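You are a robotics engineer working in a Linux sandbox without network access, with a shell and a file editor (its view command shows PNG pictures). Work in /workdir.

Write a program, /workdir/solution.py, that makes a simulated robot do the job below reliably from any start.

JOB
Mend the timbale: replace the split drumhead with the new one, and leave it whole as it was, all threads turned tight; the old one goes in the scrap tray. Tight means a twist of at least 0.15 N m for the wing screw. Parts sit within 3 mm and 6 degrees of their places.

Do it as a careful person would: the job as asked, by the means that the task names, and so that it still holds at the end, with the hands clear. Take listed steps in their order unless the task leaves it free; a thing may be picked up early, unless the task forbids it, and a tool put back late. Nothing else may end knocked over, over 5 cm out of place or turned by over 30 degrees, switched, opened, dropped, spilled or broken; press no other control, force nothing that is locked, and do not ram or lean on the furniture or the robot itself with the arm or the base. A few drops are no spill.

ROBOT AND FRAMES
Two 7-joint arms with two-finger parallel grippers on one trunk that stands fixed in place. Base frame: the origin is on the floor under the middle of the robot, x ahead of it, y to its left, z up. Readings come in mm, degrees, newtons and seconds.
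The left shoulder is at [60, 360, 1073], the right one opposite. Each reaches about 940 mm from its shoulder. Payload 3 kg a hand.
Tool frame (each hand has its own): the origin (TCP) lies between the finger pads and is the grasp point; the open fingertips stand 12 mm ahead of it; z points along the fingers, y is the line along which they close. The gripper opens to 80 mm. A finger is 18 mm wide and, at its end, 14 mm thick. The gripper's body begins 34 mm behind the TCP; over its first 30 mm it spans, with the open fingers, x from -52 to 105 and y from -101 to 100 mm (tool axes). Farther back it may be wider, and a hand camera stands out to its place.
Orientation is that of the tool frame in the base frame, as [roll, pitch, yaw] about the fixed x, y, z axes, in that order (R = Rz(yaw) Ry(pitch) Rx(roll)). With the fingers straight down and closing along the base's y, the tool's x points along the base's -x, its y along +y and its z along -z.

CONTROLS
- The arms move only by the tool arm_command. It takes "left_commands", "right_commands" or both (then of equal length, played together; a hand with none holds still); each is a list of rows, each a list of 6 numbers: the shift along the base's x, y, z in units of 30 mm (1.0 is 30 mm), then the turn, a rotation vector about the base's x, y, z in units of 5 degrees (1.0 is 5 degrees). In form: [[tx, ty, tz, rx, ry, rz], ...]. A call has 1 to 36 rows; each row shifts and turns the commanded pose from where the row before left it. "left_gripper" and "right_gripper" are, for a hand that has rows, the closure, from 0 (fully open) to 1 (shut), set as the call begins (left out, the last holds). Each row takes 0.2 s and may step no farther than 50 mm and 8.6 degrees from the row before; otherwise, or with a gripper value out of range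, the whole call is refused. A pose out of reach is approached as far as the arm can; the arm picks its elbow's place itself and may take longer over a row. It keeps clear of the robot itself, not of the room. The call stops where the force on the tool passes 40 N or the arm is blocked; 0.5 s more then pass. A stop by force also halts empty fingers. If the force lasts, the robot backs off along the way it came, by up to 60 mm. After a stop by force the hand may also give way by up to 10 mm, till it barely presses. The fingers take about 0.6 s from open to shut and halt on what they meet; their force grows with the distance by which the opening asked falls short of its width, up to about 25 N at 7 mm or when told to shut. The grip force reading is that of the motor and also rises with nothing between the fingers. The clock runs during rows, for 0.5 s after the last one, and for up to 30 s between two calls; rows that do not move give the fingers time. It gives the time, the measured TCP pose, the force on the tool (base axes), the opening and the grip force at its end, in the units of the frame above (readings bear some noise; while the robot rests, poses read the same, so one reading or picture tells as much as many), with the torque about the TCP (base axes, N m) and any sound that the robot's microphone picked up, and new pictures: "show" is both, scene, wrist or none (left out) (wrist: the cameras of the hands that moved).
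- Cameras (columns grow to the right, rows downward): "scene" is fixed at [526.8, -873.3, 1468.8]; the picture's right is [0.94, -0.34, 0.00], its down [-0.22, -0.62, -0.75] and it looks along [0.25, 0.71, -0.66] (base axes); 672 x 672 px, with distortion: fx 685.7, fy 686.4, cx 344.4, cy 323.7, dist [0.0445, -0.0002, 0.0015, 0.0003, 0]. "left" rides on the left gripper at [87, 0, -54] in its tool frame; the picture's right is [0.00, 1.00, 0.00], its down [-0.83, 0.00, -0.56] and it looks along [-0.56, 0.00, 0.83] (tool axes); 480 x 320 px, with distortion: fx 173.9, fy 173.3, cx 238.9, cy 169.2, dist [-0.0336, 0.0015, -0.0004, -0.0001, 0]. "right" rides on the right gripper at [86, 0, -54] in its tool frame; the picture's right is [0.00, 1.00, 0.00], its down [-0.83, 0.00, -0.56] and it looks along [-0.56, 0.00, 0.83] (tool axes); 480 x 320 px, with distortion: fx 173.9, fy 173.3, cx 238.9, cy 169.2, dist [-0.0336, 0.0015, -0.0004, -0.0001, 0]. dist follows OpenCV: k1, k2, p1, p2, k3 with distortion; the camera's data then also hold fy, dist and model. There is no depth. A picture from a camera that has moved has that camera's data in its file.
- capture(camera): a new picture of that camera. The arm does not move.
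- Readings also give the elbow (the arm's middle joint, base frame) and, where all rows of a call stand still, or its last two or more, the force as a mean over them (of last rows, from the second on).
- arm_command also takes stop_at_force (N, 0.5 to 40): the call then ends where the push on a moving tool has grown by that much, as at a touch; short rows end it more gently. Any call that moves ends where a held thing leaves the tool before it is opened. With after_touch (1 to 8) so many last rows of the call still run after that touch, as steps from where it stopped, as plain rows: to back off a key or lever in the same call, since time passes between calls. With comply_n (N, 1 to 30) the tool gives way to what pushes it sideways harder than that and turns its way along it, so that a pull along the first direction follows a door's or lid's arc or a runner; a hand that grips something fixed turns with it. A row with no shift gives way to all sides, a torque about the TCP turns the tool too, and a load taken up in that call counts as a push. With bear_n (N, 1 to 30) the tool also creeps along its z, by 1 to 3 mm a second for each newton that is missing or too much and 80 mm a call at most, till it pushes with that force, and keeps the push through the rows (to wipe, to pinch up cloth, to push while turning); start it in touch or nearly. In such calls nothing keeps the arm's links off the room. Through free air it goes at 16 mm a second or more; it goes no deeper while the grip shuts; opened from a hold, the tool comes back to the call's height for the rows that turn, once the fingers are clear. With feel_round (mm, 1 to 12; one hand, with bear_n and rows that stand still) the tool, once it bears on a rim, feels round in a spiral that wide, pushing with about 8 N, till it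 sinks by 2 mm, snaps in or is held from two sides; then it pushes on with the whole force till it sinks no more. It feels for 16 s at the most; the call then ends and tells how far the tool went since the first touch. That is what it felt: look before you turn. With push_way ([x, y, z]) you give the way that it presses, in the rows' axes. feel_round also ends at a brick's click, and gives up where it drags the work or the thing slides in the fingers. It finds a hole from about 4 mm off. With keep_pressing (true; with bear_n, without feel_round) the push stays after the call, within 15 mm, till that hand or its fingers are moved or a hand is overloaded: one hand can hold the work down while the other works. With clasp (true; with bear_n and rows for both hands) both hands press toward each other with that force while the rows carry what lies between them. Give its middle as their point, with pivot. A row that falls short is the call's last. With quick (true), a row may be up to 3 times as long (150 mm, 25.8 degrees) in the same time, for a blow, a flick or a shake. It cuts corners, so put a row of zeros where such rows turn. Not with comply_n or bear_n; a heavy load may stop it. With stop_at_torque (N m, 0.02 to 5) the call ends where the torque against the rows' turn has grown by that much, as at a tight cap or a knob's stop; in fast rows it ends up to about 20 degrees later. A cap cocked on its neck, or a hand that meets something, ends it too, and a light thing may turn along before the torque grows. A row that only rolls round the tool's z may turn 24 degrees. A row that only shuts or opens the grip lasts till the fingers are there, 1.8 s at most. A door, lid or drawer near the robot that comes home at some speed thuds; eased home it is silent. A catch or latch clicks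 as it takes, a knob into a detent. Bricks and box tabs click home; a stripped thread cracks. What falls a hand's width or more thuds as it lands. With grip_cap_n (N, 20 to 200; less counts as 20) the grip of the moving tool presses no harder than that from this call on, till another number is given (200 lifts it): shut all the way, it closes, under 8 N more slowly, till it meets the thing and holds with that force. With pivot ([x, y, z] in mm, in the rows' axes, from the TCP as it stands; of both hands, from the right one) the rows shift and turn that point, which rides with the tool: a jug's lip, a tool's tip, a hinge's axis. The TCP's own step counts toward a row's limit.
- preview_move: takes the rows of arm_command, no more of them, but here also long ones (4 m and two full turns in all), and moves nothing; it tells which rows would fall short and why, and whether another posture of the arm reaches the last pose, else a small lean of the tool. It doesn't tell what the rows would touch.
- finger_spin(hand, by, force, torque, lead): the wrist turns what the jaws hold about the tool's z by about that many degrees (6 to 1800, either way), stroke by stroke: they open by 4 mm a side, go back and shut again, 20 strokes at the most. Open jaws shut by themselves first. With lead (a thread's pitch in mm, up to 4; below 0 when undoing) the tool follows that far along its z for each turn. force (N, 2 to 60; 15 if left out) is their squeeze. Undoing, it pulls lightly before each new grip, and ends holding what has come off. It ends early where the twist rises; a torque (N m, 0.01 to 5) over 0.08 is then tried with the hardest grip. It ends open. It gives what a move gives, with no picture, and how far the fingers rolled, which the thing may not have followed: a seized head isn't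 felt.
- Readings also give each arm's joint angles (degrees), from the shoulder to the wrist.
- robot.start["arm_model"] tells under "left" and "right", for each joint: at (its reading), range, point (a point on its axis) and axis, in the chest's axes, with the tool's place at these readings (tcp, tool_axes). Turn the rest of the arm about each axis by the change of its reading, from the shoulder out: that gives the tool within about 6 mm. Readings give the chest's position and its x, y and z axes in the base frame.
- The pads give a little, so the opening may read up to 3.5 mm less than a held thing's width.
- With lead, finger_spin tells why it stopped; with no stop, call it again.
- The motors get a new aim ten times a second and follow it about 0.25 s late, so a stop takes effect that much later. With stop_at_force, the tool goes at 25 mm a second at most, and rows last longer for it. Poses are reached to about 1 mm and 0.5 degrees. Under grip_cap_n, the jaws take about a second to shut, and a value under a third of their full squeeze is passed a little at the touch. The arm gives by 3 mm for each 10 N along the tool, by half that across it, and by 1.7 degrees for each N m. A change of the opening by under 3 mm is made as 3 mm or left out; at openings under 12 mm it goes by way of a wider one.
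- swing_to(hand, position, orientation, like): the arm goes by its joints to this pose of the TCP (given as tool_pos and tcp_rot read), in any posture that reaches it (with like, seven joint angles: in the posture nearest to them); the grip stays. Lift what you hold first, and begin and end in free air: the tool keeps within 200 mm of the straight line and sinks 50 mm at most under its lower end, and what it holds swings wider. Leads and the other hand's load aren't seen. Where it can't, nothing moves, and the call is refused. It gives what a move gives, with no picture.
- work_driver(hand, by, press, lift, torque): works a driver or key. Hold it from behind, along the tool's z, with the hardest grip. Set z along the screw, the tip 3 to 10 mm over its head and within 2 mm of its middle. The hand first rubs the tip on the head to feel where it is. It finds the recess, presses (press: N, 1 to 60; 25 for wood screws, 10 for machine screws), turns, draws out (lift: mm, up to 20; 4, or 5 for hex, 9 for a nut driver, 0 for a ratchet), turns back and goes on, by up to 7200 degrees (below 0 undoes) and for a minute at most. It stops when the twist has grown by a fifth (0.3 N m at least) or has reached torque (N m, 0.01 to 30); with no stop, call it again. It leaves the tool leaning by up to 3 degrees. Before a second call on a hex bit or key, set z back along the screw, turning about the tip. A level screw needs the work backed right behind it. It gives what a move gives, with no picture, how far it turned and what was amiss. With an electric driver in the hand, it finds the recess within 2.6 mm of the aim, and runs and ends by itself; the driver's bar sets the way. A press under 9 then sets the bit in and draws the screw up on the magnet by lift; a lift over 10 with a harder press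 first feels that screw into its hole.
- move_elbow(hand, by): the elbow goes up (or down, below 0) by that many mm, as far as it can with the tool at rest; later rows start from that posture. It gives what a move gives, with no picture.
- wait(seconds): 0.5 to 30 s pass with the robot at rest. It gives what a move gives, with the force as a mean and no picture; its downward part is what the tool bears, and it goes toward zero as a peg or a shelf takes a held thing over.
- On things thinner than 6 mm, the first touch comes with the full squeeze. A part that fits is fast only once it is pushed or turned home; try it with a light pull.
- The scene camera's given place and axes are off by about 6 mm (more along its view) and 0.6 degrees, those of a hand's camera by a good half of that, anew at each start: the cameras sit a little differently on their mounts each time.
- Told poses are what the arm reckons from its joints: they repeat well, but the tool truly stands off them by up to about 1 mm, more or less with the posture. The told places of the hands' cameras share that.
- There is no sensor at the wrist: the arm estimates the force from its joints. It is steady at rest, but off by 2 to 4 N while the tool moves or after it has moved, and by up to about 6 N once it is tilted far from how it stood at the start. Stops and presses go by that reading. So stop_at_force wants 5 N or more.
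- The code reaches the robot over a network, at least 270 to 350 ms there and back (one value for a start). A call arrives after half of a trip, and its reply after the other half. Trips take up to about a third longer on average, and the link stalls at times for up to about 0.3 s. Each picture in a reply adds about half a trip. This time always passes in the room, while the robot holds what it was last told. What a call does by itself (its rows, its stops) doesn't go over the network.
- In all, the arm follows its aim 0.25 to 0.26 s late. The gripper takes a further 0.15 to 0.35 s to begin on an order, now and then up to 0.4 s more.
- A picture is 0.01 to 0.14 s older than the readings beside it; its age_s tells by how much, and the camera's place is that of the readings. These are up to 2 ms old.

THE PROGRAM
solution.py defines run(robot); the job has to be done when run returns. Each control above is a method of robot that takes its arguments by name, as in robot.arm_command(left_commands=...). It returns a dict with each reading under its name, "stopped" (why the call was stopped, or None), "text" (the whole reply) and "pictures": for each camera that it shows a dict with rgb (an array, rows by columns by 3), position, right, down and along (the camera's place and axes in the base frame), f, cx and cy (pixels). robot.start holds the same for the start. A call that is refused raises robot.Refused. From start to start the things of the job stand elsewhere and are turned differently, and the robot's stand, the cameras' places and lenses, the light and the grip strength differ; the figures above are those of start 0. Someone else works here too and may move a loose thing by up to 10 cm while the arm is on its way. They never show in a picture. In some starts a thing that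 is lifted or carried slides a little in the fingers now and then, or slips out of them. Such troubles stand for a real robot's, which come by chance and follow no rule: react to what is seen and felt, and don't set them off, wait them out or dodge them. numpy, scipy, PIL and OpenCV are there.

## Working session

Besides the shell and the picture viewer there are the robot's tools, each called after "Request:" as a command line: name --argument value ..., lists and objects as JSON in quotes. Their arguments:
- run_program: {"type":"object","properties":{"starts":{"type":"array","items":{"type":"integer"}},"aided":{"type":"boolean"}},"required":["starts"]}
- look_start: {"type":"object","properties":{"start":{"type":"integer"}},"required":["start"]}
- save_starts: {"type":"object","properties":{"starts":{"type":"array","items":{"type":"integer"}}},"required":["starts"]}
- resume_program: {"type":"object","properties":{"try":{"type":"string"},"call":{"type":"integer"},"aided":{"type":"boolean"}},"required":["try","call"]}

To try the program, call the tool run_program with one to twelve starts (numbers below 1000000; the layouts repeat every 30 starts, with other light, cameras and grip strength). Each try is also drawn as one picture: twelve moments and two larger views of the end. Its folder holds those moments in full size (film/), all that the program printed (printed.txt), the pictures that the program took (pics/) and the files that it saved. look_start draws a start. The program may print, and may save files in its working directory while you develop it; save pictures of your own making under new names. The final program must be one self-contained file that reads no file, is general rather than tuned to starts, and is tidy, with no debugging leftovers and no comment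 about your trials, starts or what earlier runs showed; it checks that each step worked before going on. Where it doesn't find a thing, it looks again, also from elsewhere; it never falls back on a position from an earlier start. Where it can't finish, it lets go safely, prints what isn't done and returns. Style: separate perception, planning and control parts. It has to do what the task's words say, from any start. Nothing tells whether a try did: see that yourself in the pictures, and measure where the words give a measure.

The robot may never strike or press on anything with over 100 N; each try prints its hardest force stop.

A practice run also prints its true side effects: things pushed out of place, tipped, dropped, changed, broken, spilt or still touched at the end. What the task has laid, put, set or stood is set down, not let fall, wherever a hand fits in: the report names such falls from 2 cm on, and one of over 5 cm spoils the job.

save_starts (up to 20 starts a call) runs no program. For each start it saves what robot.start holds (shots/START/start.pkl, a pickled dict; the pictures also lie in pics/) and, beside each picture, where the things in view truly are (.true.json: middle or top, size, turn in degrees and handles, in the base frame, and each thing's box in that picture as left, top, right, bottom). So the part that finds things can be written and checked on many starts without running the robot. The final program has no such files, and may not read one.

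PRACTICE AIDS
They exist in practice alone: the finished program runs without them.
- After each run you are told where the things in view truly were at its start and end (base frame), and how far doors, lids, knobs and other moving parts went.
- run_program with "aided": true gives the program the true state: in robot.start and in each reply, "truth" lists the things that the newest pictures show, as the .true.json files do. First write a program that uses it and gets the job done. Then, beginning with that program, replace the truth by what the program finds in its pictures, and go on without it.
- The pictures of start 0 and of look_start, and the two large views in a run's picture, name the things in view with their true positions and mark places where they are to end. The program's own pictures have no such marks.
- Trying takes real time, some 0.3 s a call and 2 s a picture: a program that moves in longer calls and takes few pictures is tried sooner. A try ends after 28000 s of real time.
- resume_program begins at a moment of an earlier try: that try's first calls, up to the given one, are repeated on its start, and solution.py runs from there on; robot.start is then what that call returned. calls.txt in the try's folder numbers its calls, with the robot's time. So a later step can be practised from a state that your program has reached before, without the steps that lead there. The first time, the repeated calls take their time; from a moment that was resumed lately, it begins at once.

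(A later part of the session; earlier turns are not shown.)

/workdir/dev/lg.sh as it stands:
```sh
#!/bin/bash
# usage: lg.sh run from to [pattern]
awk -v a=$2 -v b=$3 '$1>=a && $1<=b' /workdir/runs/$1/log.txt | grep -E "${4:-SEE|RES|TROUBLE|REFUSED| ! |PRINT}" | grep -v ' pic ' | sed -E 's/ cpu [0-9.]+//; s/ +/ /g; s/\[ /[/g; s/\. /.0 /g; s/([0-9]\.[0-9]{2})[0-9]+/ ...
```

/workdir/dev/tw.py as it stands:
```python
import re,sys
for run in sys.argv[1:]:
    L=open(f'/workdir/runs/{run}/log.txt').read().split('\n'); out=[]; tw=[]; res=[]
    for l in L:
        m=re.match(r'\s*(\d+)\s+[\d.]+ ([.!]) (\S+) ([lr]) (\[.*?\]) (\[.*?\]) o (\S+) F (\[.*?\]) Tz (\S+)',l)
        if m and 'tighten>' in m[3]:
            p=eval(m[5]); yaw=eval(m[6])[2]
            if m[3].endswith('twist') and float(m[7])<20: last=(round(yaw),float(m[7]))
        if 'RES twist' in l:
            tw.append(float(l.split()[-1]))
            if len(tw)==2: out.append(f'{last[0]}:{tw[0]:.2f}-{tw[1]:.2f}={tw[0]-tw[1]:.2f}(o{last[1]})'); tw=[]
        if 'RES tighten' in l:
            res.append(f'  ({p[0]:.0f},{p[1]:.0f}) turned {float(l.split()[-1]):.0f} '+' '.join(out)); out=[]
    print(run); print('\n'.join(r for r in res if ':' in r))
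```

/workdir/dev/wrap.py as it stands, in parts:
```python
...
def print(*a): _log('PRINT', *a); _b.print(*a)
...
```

Request:
run_program --starts '[149,154,155,156,157,158,159,160,161,162,163,164]'

```text
start 149: the program ran to its end; ended at 2525 s after 1015 calls; force stops 0; side effects: none; picture: runs/060_start149/film.png
truly, at the start (base frame, mm): new drumhead middle [825.0, 290.0, 784.0], turned -90.0 degrees; drum hoop middle [710.0, -30.0, 843.0], turned -90.0 degrees; wing screw middle [780.0, -100.0, 834.0], turned -90.0 degrees; wing screw middle [780.0, 40.0, 834.0], turned -90.0 degrees; wing screw middle [640.0, 40.0, 835.0], turned -90.0 degrees; wing screw middle [640.0, -100.0, 835.0], turned -90.0 degrees; split drumhead middle [710.0, -30.0, 836.0], turned -90.0 degrees; scrap tray top [820.0, -355.0, 753.0], turned -90.0 degrees; scrap tray middle [820.0, -355.0, 760.0], turned -90.0 degrees; timbale shell middle [710.0, -30.0, 794.0], turned -90.0 degrees; drum board middle [760.0, -30.0, 759.0], turned -90.0 degrees
truly, at the end (base frame, mm): new drumhead middle [699.0, -34.0, 835.0], turned -125.0 degrees; drum hoop middle [698.0, -35.0, 843.0], turned -93.0 degrees; wing screw middle [765.0, -107.0, 834.0], turned -137.0 degrees; wing screw middle [771.0, 33.0, 834.0], turned -96.0 degrees; wing screw middle [631.0, 39.0, 834.0], turned 137.0 degrees; wing screw middle [625.0, -101.0, 834.0], turned 170.0 degrees; split drumhead middle [828.0, -351.0, 758.0], turned -135.0 degrees; scrap tray top [821.0, -354.0, 753.0], turned -90.0 degrees
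The timbale is mended.

start 154: the program ran to its end; ended at 2264 s after 899 calls; force stops 0; side effects: none; picture: runs/060_start154/film.png
truly, at the start (base frame, mm): new drumhead middle [825.0, 240.0, 784.0], turned -90.0 degrees; drum hoop middle [710.0, -80.0, 843.0], turned -90.0 degrees; wing screw middle [780.0, -150.0, 834.0], turned -90.0 degrees; wing screw middle [780.0, -10.0, 834.0], turned -90.0 degrees; wing screw middle [640.0, -10.0, 835.0], turned -90.0 degrees; wing screw middle [640.0, -150.0, 835.0], turned -90.0 degrees; split drumhead middle [710.0, -80.0, 836.0], turned -90.0 degrees; scrap tray top [820.0, -405.0, 753.0], turned -90.0 degrees; timbale shell middle [710.0, -80.0, 794.0], turned -90.0 degrees; drum board middle [760.0, -80.0, 759.0], turned -90.0 degrees; scrap tray middle [820.0, -405.0, 760.0], turned -90.0 degrees
truly, at the end (base frame, mm): new drumhead middle [713.0, -80.0, 835.0], turned -113.0 degrees; drum hoop middle [714.0, -79.0, 843.0], turned -91.0 degrees; wing screw middle [782.0, -150.0, 834.0], turned -114.0 degrees; wing screw middle [784.0, -10.0, 834.0], turned -120.0 degrees; wing screw middle [644.0, -7.0, 834.0], turned 105.0 degrees; wing screw middle [642.0, -147.0, 834.0], turned 138.0 degrees; split drumhead middle [829.0, -397.0, 758.0], turned -134.0 degrees; scrap tray top [821.0, -404.0, 753.0], turned -90.0 degrees; blue synth lead middle [736.0, 505.0, 742.0]
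The timbale is mended.

start 155: the program ran to its end; ended at 2247 s after 905 calls; force stops 0; side effects: none; picture: runs/060_start155/film.png
truly, at the start (base frame, mm): new drumhead middle [825.0, 340.0, 784.0], turned -90.0 degrees; drum hoop middle [710.0, 20.0, 843.0], turned -90.0 degrees; wing screw middle [780.0, -50.0, 834.0], turned -90.0 degrees; wing screw middle [780.0, 90.0, 834.0], turned -90.0 degrees; wing screw middle [640.0, 90.0, 835.0], turned -90.0 degrees; wing screw middle [640.0, -50.0, 835.0], turned -90.0 degrees; split drumhead middle [710.0, 20.0, 836.0], turned -90.0 degrees; scrap tray top [820.0, -305.0, 753.0], turned -90.0 degrees; timbale shell middle [710.0, 20.0, 794.0], turned -90.0 degrees; drum board middle [760.0, 20.0, 759.0], turned -90.0 degrees; scrap tray middle [820.0, -305.0, 760.0], turned -90.0 degrees
truly, at the end (base frame, mm): new drumhead middle [711.0, 16.0, 835.0], turned -118.0 degrees; drum hoop middle [712.0, 16.0, 843.0], turned -92.0 degrees; wing screw middle [779.0, -56.0, 834.0], turned -100.0 degrees; wing screw middle [784.0, 84.0, 834.0], turned -82.0 degrees; wing screw middle [644.0, 89.0, 834.0], turned 154.0 degrees; wing screw middle [639.0, -51.0, 834.0], turned 177.0 degrees; split drumhead middle [829.0, -299.0, 758.0], turned -135.0 degrees; scrap tray top [822.0, -304.0, 753.0], turned -90.0 degrees; orange synth lead middle [736.0, -565.0, 742.0]
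The timbale is mended.

start 156: the program ran to its end; ended at 2284 s after 912 calls; force stops 0; side effects: none; picture: runs/060_start156/film.png
truly, at the start (base frame, mm): new drumhead middle [825.0, 290.0, 784.0], turned -90.0 degrees; drum hoop middle [710.0, -30.0, 843.0], turned -90.0 degrees; wing screw middle [780.0, -100.0, 834.0], turned -90.0 degrees; wing screw middle [780.0, 40.0, 834.0], turned -90.0 degrees; wing screw middle [640.0, 40.0, 835.0], turned -90.0 degrees; wing screw middle [640.0, -100.0, 835.0], turned -90.0 degrees; split drumhead middle [710.0, -30.0, 836.0], turned -90.0 degrees; scrap tray top [820.0, -355.0, 753.0], turned -90.0 degrees; scrap tray middle [820.0, -355.0, 760.0], turned -90.0 degrees; timbale shell middle [710.0, -30.0, 794.0], turned -90.0 degrees; drum board middle [760.0, -30.0, 759.0], turned -90.0 degrees; orange synth lead middle [735.0, -615.0, 742.0]
truly, at the end (base frame, mm): new drumhead middle [712.0, -29.0, 835.0], turned -113.0 degrees; drum hoop middle [711.0, -29.0, 843.0], turned -89.0 degrees; wing screw middle [783.0, -98.0, 834.0], turned -113.0 degrees; wing screw middle [780.0, 42.0, 834.0], turned -95.0 degrees; wing screw middle [640.0, 40.0, 834.0], turned 146.0 degrees; wing screw middle [643.0, -100.0, 834.0], turned 175.0 degrees; split drumhead middle [824.0, -352.0, 758.0], turned -133.0 degrees; scrap tray top [821.0, -355.0, 753.0], turned -90.0 degrees; blue synth lead middle [736.0, 555.0, 742.0]
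The timbale is mended.

start 157: the program ran to its end; ended at 2442 s after 973 calls; force stops 0; side effects: none; picture: runs/060_start157/film.png
truly, at the start (base frame, mm): new drumhead middle [825.0, 290.0, 784.0], turned -90.0 degrees; drum hoop middle [710.0, -30.0, 843.0], turned -90.0 degrees; wing screw middle [780.0, -100.0, 834.0], turned -90.0 degrees; wing screw middle [780.0, 40.0, 834.0], turned -90.0 degrees; wing screw middle [640.0, 40.0, 835.0], turned -90.0 degrees; wing screw middle [640.0, -100.0, 835.0], turned -90.0 degrees; split drumhead middle [710.0, -30.0, 836.0], turned -90.0 degrees; scrap tray top [820.0, -355.0, 753.0], turned -90.0 degrees; timbale shell middle [710.0, -30.0, 794.0], turned -90.0 degrees
truly, at the end (base frame, mm): new drumhead middle [715.0, -26.0, 835.0], turned -117.0 degrees; drum hoop middle [715.0, -25.0, 843.0], turned -94.0 degrees; wing screw middle [780.0, -101.0, 834.0], turned -126.0 degrees; wing screw middle [789.0, 39.0, 834.0], turned -109.0 degrees; wing screw middle [650.0, 48.0, 834.0], turned 133.0 degrees; wing screw middle [640.0, -91.0, 834.0], turned 179.0 degrees; split drumhead middle [826.0, -356.0, 758.0], turned -135.0 degrees; scrap tray top [821.0, -355.0, 753.0], turned -90.0 degrees
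The timbale is mended.

start 158: the program ran to its end; ended at 2600 s after 1018 calls; force stops 0; side effects: none; picture: runs/060_start158/film.png
truly, at the start (base frame, mm): new drumhead middle [825.0, 290.0, 784.0], turned -90.0 degrees; drum hoop middle [710.0, -30.0, 843.0], turned -90.0 degrees; wing screw middle [780.0, -100.0, 834.0], turned -90.0 degrees; wing screw middle [780.0, 40.0, 834.0], turned -90.0 degrees; wing screw middle [640.0, 40.0, 835.0], turned -90.0 degrees; wing screw middle [640.0, -100.0, 835.0], turned -90.0 degrees; split drumhead middle [710.0, -30.0, 836.0], turned -90.0 degrees; scrap tray top [820.0, -355.0, 753.0], turned -90.0 degrees; timbale shell middle [710.0, -30.0, 794.0], turned -90.0 degrees
truly, at the end (base frame, mm): new drumhead middle [706.0, -36.0, 835.0], turned -115.0 degrees; drum hoop middle [706.0, -36.0, 843.0], turned -92.0 degrees; wing screw middle [774.0, -107.0, 834.0], turned -35.0 degrees; wing screw middle [778.0, 32.0, 834.0], turned -153.0 degrees; wing screw middle [638.0, 36.0, 834.0], turned 146.0 degrees; wing screw middle [634.0, -103.0, 834.0], turned 134.0 degrees; split drumhead middle [822.0, -349.0, 758.0], turned -136.0 degrees; scrap tray top [820.0, -355.0, 753.0], turned -90.0 degrees; blue synth lead middle [736.0, 555.0, 742.0]
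The timbale is mended.

start 159: the program ran to its end; ended at 2522 s after 1050 calls; force stops 0; side effects: none; picture: runs/060_start159/film.png
truly, at the start (base frame, mm): new drumhead middle [825.0, 390.0, 784.0], turned -90.0 degrees; drum hoop middle [710.0, 70.0, 843.0], turned -90.0 degrees; wing screw middle [780.0, 0.0, 834.0], turned -90.0 degrees; wing screw middle [780.0, 140.0, 834.0], turned -90.0 degrees; wing screw middle [640.0, 140.0, 835.0], turned -90.0 degrees; wing screw middle [640.0, 0.0, 835.0], turned -90.0 degrees; split drumhead middle [710.0, 70.0, 836.0], turned -90.0 degrees; scrap tray top [820.0, -255.0, 753.0], turned -90.0 degrees; timbale shell middle [710.0, 70.0, 794.0], turned -90.0 degrees; drum board middle [760.0, 70.0, 759.0], turned -90.0 degrees; scrap tray middle [820.0, -255.0, 760.0], turned -90.0 degrees
truly, at the end (base frame, mm): new drumhead middle [714.0, 65.0, 835.0], turned -126.0 degrees; drum hoop middle [714.0, 64.0, 843.0], turned -95.0 degrees; wing screw middle [778.0, -11.0, 834.0], turned -121.0 degrees; wing screw middle [789.0, 129.0, 834.0], turned -93.0 degrees; wing screw middle [649.0, 140.0, 834.0], turned 137.0 degrees; wing screw middle [639.0, 0.0, 834.0], turned -175.0 degrees; split drumhead middle [824.0, -253.0, 758.0], turned -135.0 degrees; scrap tray top [821.0, -255.0, 753.0], turned -90.0 degrees; orange synth lead middle [735.0, -515.0, 742.0]
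The timbale is mended.

start 160: the program ran to its end; ended at 2305 s after 957 calls; force stops 0; side effects: none; picture: runs/060_start160/film.png
truly, at the start (base frame, mm): new drumhead middle [825.0, 290.0, 784.0], turned -90.0 degrees; drum hoop middle [710.0, -30.0, 843.0], turned -90.0 degrees; wing screw middle [780.0, -100.0, 834.0], turned -90.0 degrees; wing screw middle [780.0, 40.0, 834.0], turned -90.0 degrees; wing screw middle [640.0, 40.0, 835.0], turned -90.0 degrees; wing screw middle [640.0, -100.0, 835.0], turned -90.0 degrees; split drumhead middle [710.0, -30.0, 836.0], turned -90.0 degrees; scrap tray top [820.0, -355.0, 753.0], turned -90.0 degrees; timbale shell middle [710.0, -30.0, 794.0], turned -90.0 degrees; drum board middle [760.0, -30.0, 759.0], turned -90.0 degrees
truly, at the end (base frame, mm): new drumhead middle [710.0, -36.0, 835.0], turned -118.0 degrees; drum hoop middle [709.0, -35.0, 843.0], turned -94.0 degrees; wing screw middle [774.0, -110.0, 834.0], turned -127.0 degrees; wing screw middle [785.0, 30.0, 834.0], turned -95.0 degrees; wing screw middle [645.0, 40.0, 834.0], turned 133.0 degrees; wing screw middle [635.0, -99.0, 834.0], turned 132.0 degrees; split drumhead middle [826.0, -354.0, 758.0], turned -134.0 degrees; scrap tray top [821.0, -356.0, 753.0], turned -90.0 degrees; blue synth lead middle [736.0, 555.0, 742.0]
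The timbale is mended.

start 161: the program ran to its end; ended at 2185 s after 865 calls; force stops 0; side effects: none; picture: runs/060_start161/film.png
truly, at the start (base frame, mm): new drumhead middle [825.0, 240.0, 784.0], turned -90.0 degrees; drum hoop middle [710.0, -80.0, 843.0], turned -90.0 degrees; wing screw middle [780.0, -150.0, 834.0], turned -90.0 degrees; wing screw middle [780.0, -10.0, 834.0], turned -90.0 degrees; wing screw middle [640.0, -10.0, 835.0], turned -90.0 degrees; wing screw middle [640.0, -150.0, 835.0], turned -90.0 degrees; split drumhead middle [710.0, -80.0, 836.0], turned -90.0 degrees; scrap tray top [820.0, -405.0, 753.0], turned -90.0 degrees; timbale shell middle [710.0, -80.0, 794.0], turned -90.0 degrees
truly, at the end (base frame, mm): new drumhead middle [699.0, -81.0, 835.0], turned -115.0 degrees; drum hoop middle [699.0, -80.0, 843.0], turned -93.0 degrees; wing screw middle [766.0, -153.0, 834.0], turned -125.0 degrees; wing screw middle [772.0, -13.0, 834.0], turned -140.0 degrees; wing screw middle [633.0, -6.0, 834.0], turned 107.0 degrees; wing screw middle [626.0, -146.0, 834.0], turned 162.0 degrees; split drumhead middle [825.0, -401.0, 758.0], turned -133.0 degrees; scrap tray top [820.0, -405.0, 753.0], turned -90.0 degrees
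The timbale is mended.

start 162: the program ran to its end; ended at 2530 s after 1018 calls; force stops 0; side effects: none; picture: runs/060_start162/film.png
truly, at the start (base frame, mm): new drumhead middle [825.0, 290.0, 784.0], turned -90.0 degrees; drum hoop middle [710.0, -30.0, 843.0], turned -90.0 degrees; wing screw middle [780.0, -100.0, 834.0], turned -90.0 degrees; wing screw middle [780.0, 40.0, 834.0], turned -90.0 degrees; wing screw middle [640.0, 40.0, 835.0], turned -90.0 degrees; wing screw middle [640.0, -100.0, 835.0], turned -90.0 degrees; split drumhead middle [710.0, -30.0, 836.0], turned -90.0 degrees; scrap tray top [820.0, -355.0, 753.0], turned -90.0 degrees; timbale shell middle [710.0, -30.0, 794.0], turned -90.0 degrees; scrap tray middle [820.0, -355.0, 760.0], turned -90.0 degrees
truly, at the end (base frame, mm): new drumhead middle [716.0, -29.0, 835.0], turned -117.0 degrees; drum hoop middle [716.0, -29.0, 843.0], turned -94.0 degrees; wing screw middle [781.0, -104.0, 834.0], turned -134.0 degrees; wing screw middle [791.0, 36.0, 834.0], turned -98.0 degrees; wing screw middle [651.0, 45.0, 834.0], turned 144.0 degrees; wing screw middle [642.0, -95.0, 834.0], turned 172.0 degrees; split drumhead middle [826.0, -352.0, 758.0], turned -135.0 degrees; scrap tray top [821.0, -355.0, 753.0], turned -90.0 degrees; blue synth lead middle [736.0, 555.0, 742.0]
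The timbale is mended.

start 163: the program ran to its end; ended at 2215 s after 882 calls; force stops 0; side effects: none; picture: runs/060_start163/film.png
truly, at the start (base frame, mm): new drumhead middle [825.0, 290.0, 784.0], turned -90.0 degrees; drum hoop middle [710.0, -30.0, 843.0], turned -90.0 degrees; wing screw middle [780.0, -100.0, 834.0], turned -90.0 degrees; wing screw middle [780.0, 40.0, 834.0], turned -90.0 degrees; wing screw middle [640.0, 40.0, 835.0], turned -90.0 degrees; wing screw middle [640.0, -100.0, 835.0], turned -90.0 degrees; split drumhead middle [710.0, -30.0, 836.0], turned -90.0 degrees; scrap tray top [820.0, -355.0, 753.0], turned -90.0 degrees; timbale shell middle [710.0, -30.0, 794.0], turned -90.0 degrees; drum board middle [760.0, -30.0, 759.0], turned -90.0 degrees
truly, at the end (base frame, mm): new drumhead middle [721.0, -36.0, 835.0], turned -114.0 degrees; drum hoop middle [720.0, -35.0, 843.0], turned -91.0 degrees; wing screw middle [789.0, -106.0, 834.0], turned -112.0 degrees; wing screw middle [792.0, 34.0, 834.0], turned -109.0 degrees; wing screw middle [652.0, 36.0, 834.0], turned 146.0 degrees; wing screw middle [649.0, -104.0, 834.0], turned 175.0 degrees; split drumhead middle [828.0, -352.0, 758.0], turned -134.0 degrees; scrap tray top [823.0, -354.0, 753.0], turned -90.0 degrees; blue synth lead middle [736.0, 555.0, 742.0]
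The timbale is mended.

start 164: the program ran to its end; ended at 2605 s after 1040 calls; force stops 0; side effects: none; picture: runs/060_start164/film.png
truly, at the start (base frame, mm): new drumhead middle [825.0, 290.0, 784.0], turned -90.0 degrees; drum hoop middle [710.0, -30.0, 843.0], turned -90.0 degrees; wing screw middle [780.0, -100.0, 834.0], turned -90.0 degrees; wing screw middle [780.0, 40.0, 834.0], turned -90.0 degrees; wing screw middle [640.0, 40.0, 835.0], turned -90.0 degrees; wing screw middle [640.0, -100.0, 835.0], turned -90.0 degrees; split drumhead middle [710.0, -30.0, 836.0], turned -90.0 degrees; scrap tray top [820.0, -355.0, 753.0], turned -90.0 degrees; timbale shell middle [710.0, -30.0, 794.0], turned -90.0 degrees; scrap tray middle [820.0, -355.0, 760.0], turned -90.0 degrees; drum board middle [760.0, -30.0, 759.0], turned -90.0 degrees
truly, at the end (base frame, mm): new drumhead middle [709.0, -31.0, 835.0], turned -116.0 degrees; drum hoop middle [709.0, -31.0, 843.0], turned -92.0 degrees; wing screw middle [776.0, -103.0, 834.0], turned -80.0 degrees; wing screw middle [781.0, 37.0, 834.0], turned 170.0 degrees; wing screw middle [641.0, 42.0, 834.0], turned 93.0 degrees; wing screw middle [636.0, -98.0, 834.0], turned 177.0 degrees; split drumhead middle [826.0, -353.0, 758.0], turned -134.0 degrees; scrap tray top [820.0, -355.0, 753.0], turned -90.0 degrees
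The timbale is mended.
```

```bash
cd /workdir; grep -E "TROUBLE|REFUSED" runs/060_*/log.txt | cut -c1-200; echo ---; grep -E ' ! ' runs/060_*/log.txt | grep -v tighten | cut -c1-230; echo ---; grep -ciE "crack|thud" runs/060_*/log.txt; for r in runs/060_*; do n=$(basename $r); echo -n "$n: "; python3 dev/tw.py $n | tail -4 | awk '{print $3, $NF}' | sed -E 's/ .*=/:/; s/\(o.*//' | tr '\n' ' '; echo; done
```

```text
runs/060_start154/log.txt: 704  1863.7 TROUBLE the fingers do not hold a wing screw tighten_screws>tighten_screw>tighten>_grip>_trouble
---
---
runs/060_start149/log.txt:0
runs/060_start154/log.txt:0
runs/060_start155/log.txt:0
runs/060_start156/log.txt:0
runs/060_start157/log.txt:0
runs/060_start158/log.txt:0
runs/060_start159/log.txt:0
runs/060_start160/log.txt:0
runs/060_start161/log.txt:0
runs/060_start162/log.txt:0
runs/060_start163/log.txt:0
runs/060_start164/log.txt:0
060_start149: 2:0.28 7:0.38 6:0.32 11:0.30 
060_start154: 4:0.32 3:0.26 20:0.28 5:0.27 
060_start155: 25:0.29 4:0.34 2:0.24 17:0.27 
060_start156: 10:0.35 2:0.26 7:0.23 14:0.24 
060_start157: 2:0.44 7:0.39 7:0.33 8:0.38 
060_start158: 3:0.29 3:0.53 2:0.24 26:0.24 
060_start159: 2:0.33 6:0.28 5:0.36 11:0.51 
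060_start160: 2:0.39 2:0.38 2:0.26 16:0.38 
060_start161: 3:0.32 8:0.25 7:0.25 2:0.25 
060_start162: 11:0.38 2:0.35 4:0.30 7:0.33 
060_start163: 2:0.24 5:0.25 31:0.30 2:0.26 
060_start164: 3:0.38 2:0.31 26:0.41 9:0.29 
```

View /workdir/runs/060_start159/film.png

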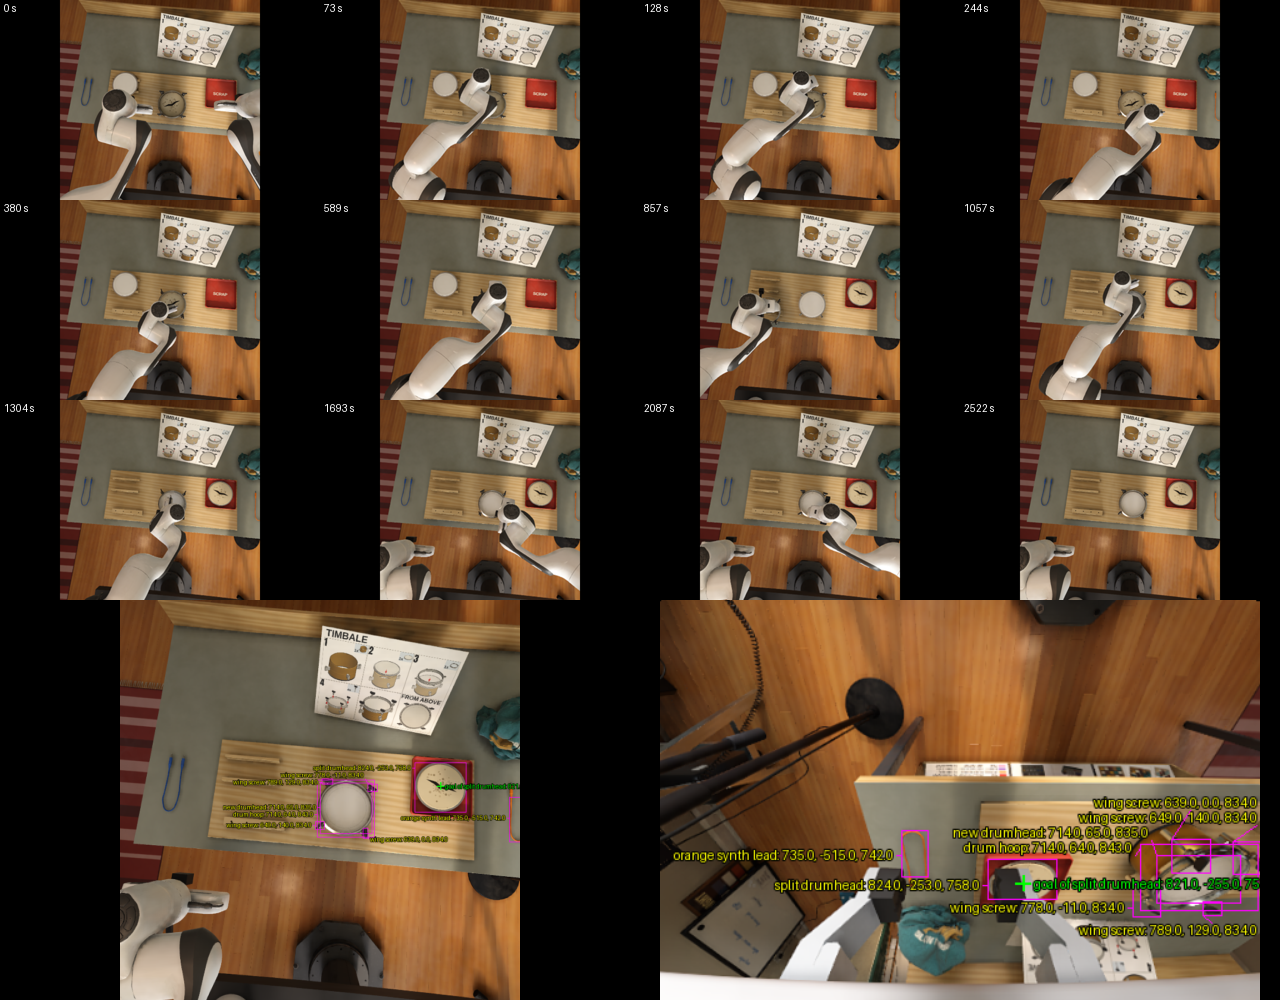

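```bash
cd /workdir; W=210 dev/lg.sh 060_start154 692 712 . ; ls runs/060_start159/film | head -20; python3 - <<'E'
from PIL import Image
import glob
f=sorted(glob.glob('/workdir/runs/060_start159/film/*'))
im=Image.open(f[0]); print(im.size)
w,h=im.size
im.crop((int(w*.45),int(h*.03),int(w*.9),int(h*.38))).resize((1000,780),Image.LANCZOS).save('/tmp/card.png')
E
```

```text
 692 1842.8 .0 tighten_screw>tighten>jaws r [642.1,-147.7,871.6] [179.7,0.0,-41.1] o 42.5 F [-0.5,1.6,0.6] Tz -0.2 q [7 28 13 112 -10 42 -113] DR [-5.2 1.8 2.0 ]
 693 1844.2 .0 tighten_screw>tighten>twist r [642.1,-147.7,871.7] [179.7,0.0,-41.1] o 42.5 F [-0.4,1.6,0.7] Tz -0.19 q [7 28 13 112 -10 42 -113] DR [-5.2 1.8 1.9]
 693 1844.2 RES twist -0.19
 694 1847.0 .0 tighten>_grip>jaws r [642.1,-147.7,871.7] [179.7,0.0,-40.9] o 5.8 F [-0.7,1.4,0.7] Tz -0.15 q [7 28 13 112 -10 42 -113] DR [-5.2 1.8 1.9]
 695 1848.3 ! tighten>_roll>roll r [642.0,-147.7,871.7] [179.8,0.0,-43.6] o 6.5 F [-1.4,1.2,0.8] Tz 0.14 q [8 28 13 112 -9 41 -110] stopped in row 2 (right hand): the torque grew by the amount asked; the comman
 696 1849.6 .0 tighten_screw>tighten>twist r [642.0,-147.7,871.7] [179.8,0.0,-43.7] o 6.1 F [-1.1,0.9,0.5] Tz 0.12 q [8 28 13 112 -9 41 -110] DR [-5.1 1.8 1.9]
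 696 1849.6 RES twist 0.12
 697 1851.1 .0 tighten_screw>tighten>jaws r [642.0,-147.6,871.8] [179.8,0.0,-44.2] o 42.1 F [-1.1,1.7,0.3] Tz -0.08 q [8 28 13 112 -9 41 -110] DR [-5.1 1.7 1.8]
 698 1852.4 .0 tighten_screw>tighten>twist r [642.0,-147.7,871.7] [179.8,0.0,-44.2] o 42.1 F [-1.1,1.6,0.2] Tz -0.07 q [8 28 13 112 -9 41 -110] DR [-5.1 1.8 1.9]
 698 1852.4 RES twist -0.07
 699 1854.7 .0 tighten>_grip>jaws r [641.9,-147.6,871.7] [179.8,0.0,-43.1] o 5.8 F [-1.5,1.2,0.4] Tz 0.3 q [8 28 13 112 -9 41 -111] DR [-5.0 1.7 1.9]
 700 1857.0 ! tighten>_roll>roll r [641.8,-147.6,871.7] [180.0,0.1,-62.6] o 13.0 F [0.7,-0.8,0.5] Tz 0.18 q [10 28 10 112 -7 41 -93] stopped in row 6 (right hand): the torque grew by the amount asked; the comma
 701 1858.4 .0 tighten_screw>tighten>twist r [641.8,-147.6,871.7] [180.0,0.1,-62.7] o 13.0 F [0.6,0.5,0.4] Tz 0.14 q [10 28 10 112 -7 41 -93] DR [-4.9 1.7 1.9]
 701 1858.4 RES twist 0.14
 702 1860.0 .0 tighten_screw>tighten>jaws r [641.8,-147.6,871.8] [180.0,0.1,-63.2] o 41.8 F [0.6,0.2,0.3] Tz -0.04 q [10 28 10 112 -7 41 -92] DR [-4.9 1.7 1.8]
 703 1861.4 .0 tighten_screw>tighten>twist r [641.8,-147.6,871.8] [180.0,0.1,-63.2] o 41.8 F [0.6,0.3,0.1] Tz -0.04 q [10 28 10 112 -7 41 -92] DR [-4.9 1.7 1.8]
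 703 1861.4 RES twist -0.04
 704 1863.7 .0 tighten>_grip>jaws r [641.6,-147.5,871.8] [180.0,0.1,-62.4] o 12.6 F [-0.3,0.2,0.2] Tz 0.27 q [10 28 10 112 -7 41 -93] DR [-4.7 1.6 1.8]
 704 1863.7 TROUBLE the fingers do not hold a wing screw tighten_screws>tighten_screw>tighten>_grip>_trouble
 705 1865.3 .0 back_out>jaws r [641.7,-147.5,871.8] [-180.0,0.1,-62.9] o 41.8 F [0.2,-0.2,0.5] Tz -0.09 q [10 28 10 112 -7 41 -92] DR [-4.8 1.6 1.8]
 706 1871.2 .0 back_out r [641.6,-147.6,907.2] [180.0,0.0,33.6] o 41.8 F [-1.9,1.4,0.8] Tz -0.01 q [-7 27 29 111 -17 46 -182] DR [-3.9 1.9 1.8]
 707 1872.8 .0 back_out>rise>move r [641.5,-148.0,1019.2] [-180.0,-0.1,33.4] o 41.8 F [-2.2,1.8,-0.4] Tz -0.25 q [-10 17 33 107 -11 59 -186] DR [-3.8 2.3 2.6]
 708 1880.8 .0 look_at_screw>survey>move r [781.8,-7.6,914.7] [178.4,0.4,119.9] o 79.6 F [-0.6,1.1,1.5] Tz -0.07 q [31 62 -10 44 9 72 83] DR [-4.0 2.7 2.2]
 710 1884.8 .0 look_at_screw>survey>move r [781.8,-7.6,914.8] [-179.6,1.9,-139.5] o 79.6 F [-0.2,1.2,-0.1] Tz -0.06 q [24 61 4 46 -3 71 -14] DR [-4.2 3.1 1.6]
 712 1888.6 .0 look_at_screw>survey>move r [782.0,-8.1,914.3] [-178.4,-0.5,-45.4] o 79.6 F [-0.7,1.2,1.0] Tz -0.13 q [19 63 16 44 -15 73 -104] DR [-4.5 4.1 1.6]
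00_0s.png
01_73s.png
02_128s.png
03_244s.png
04_380s.png
05_589s.png
06_857s.png
07_1057s.png
08_1304s.png
09_1693s.png
10_2087s.png
11_2522s.png
(640, 400)
```

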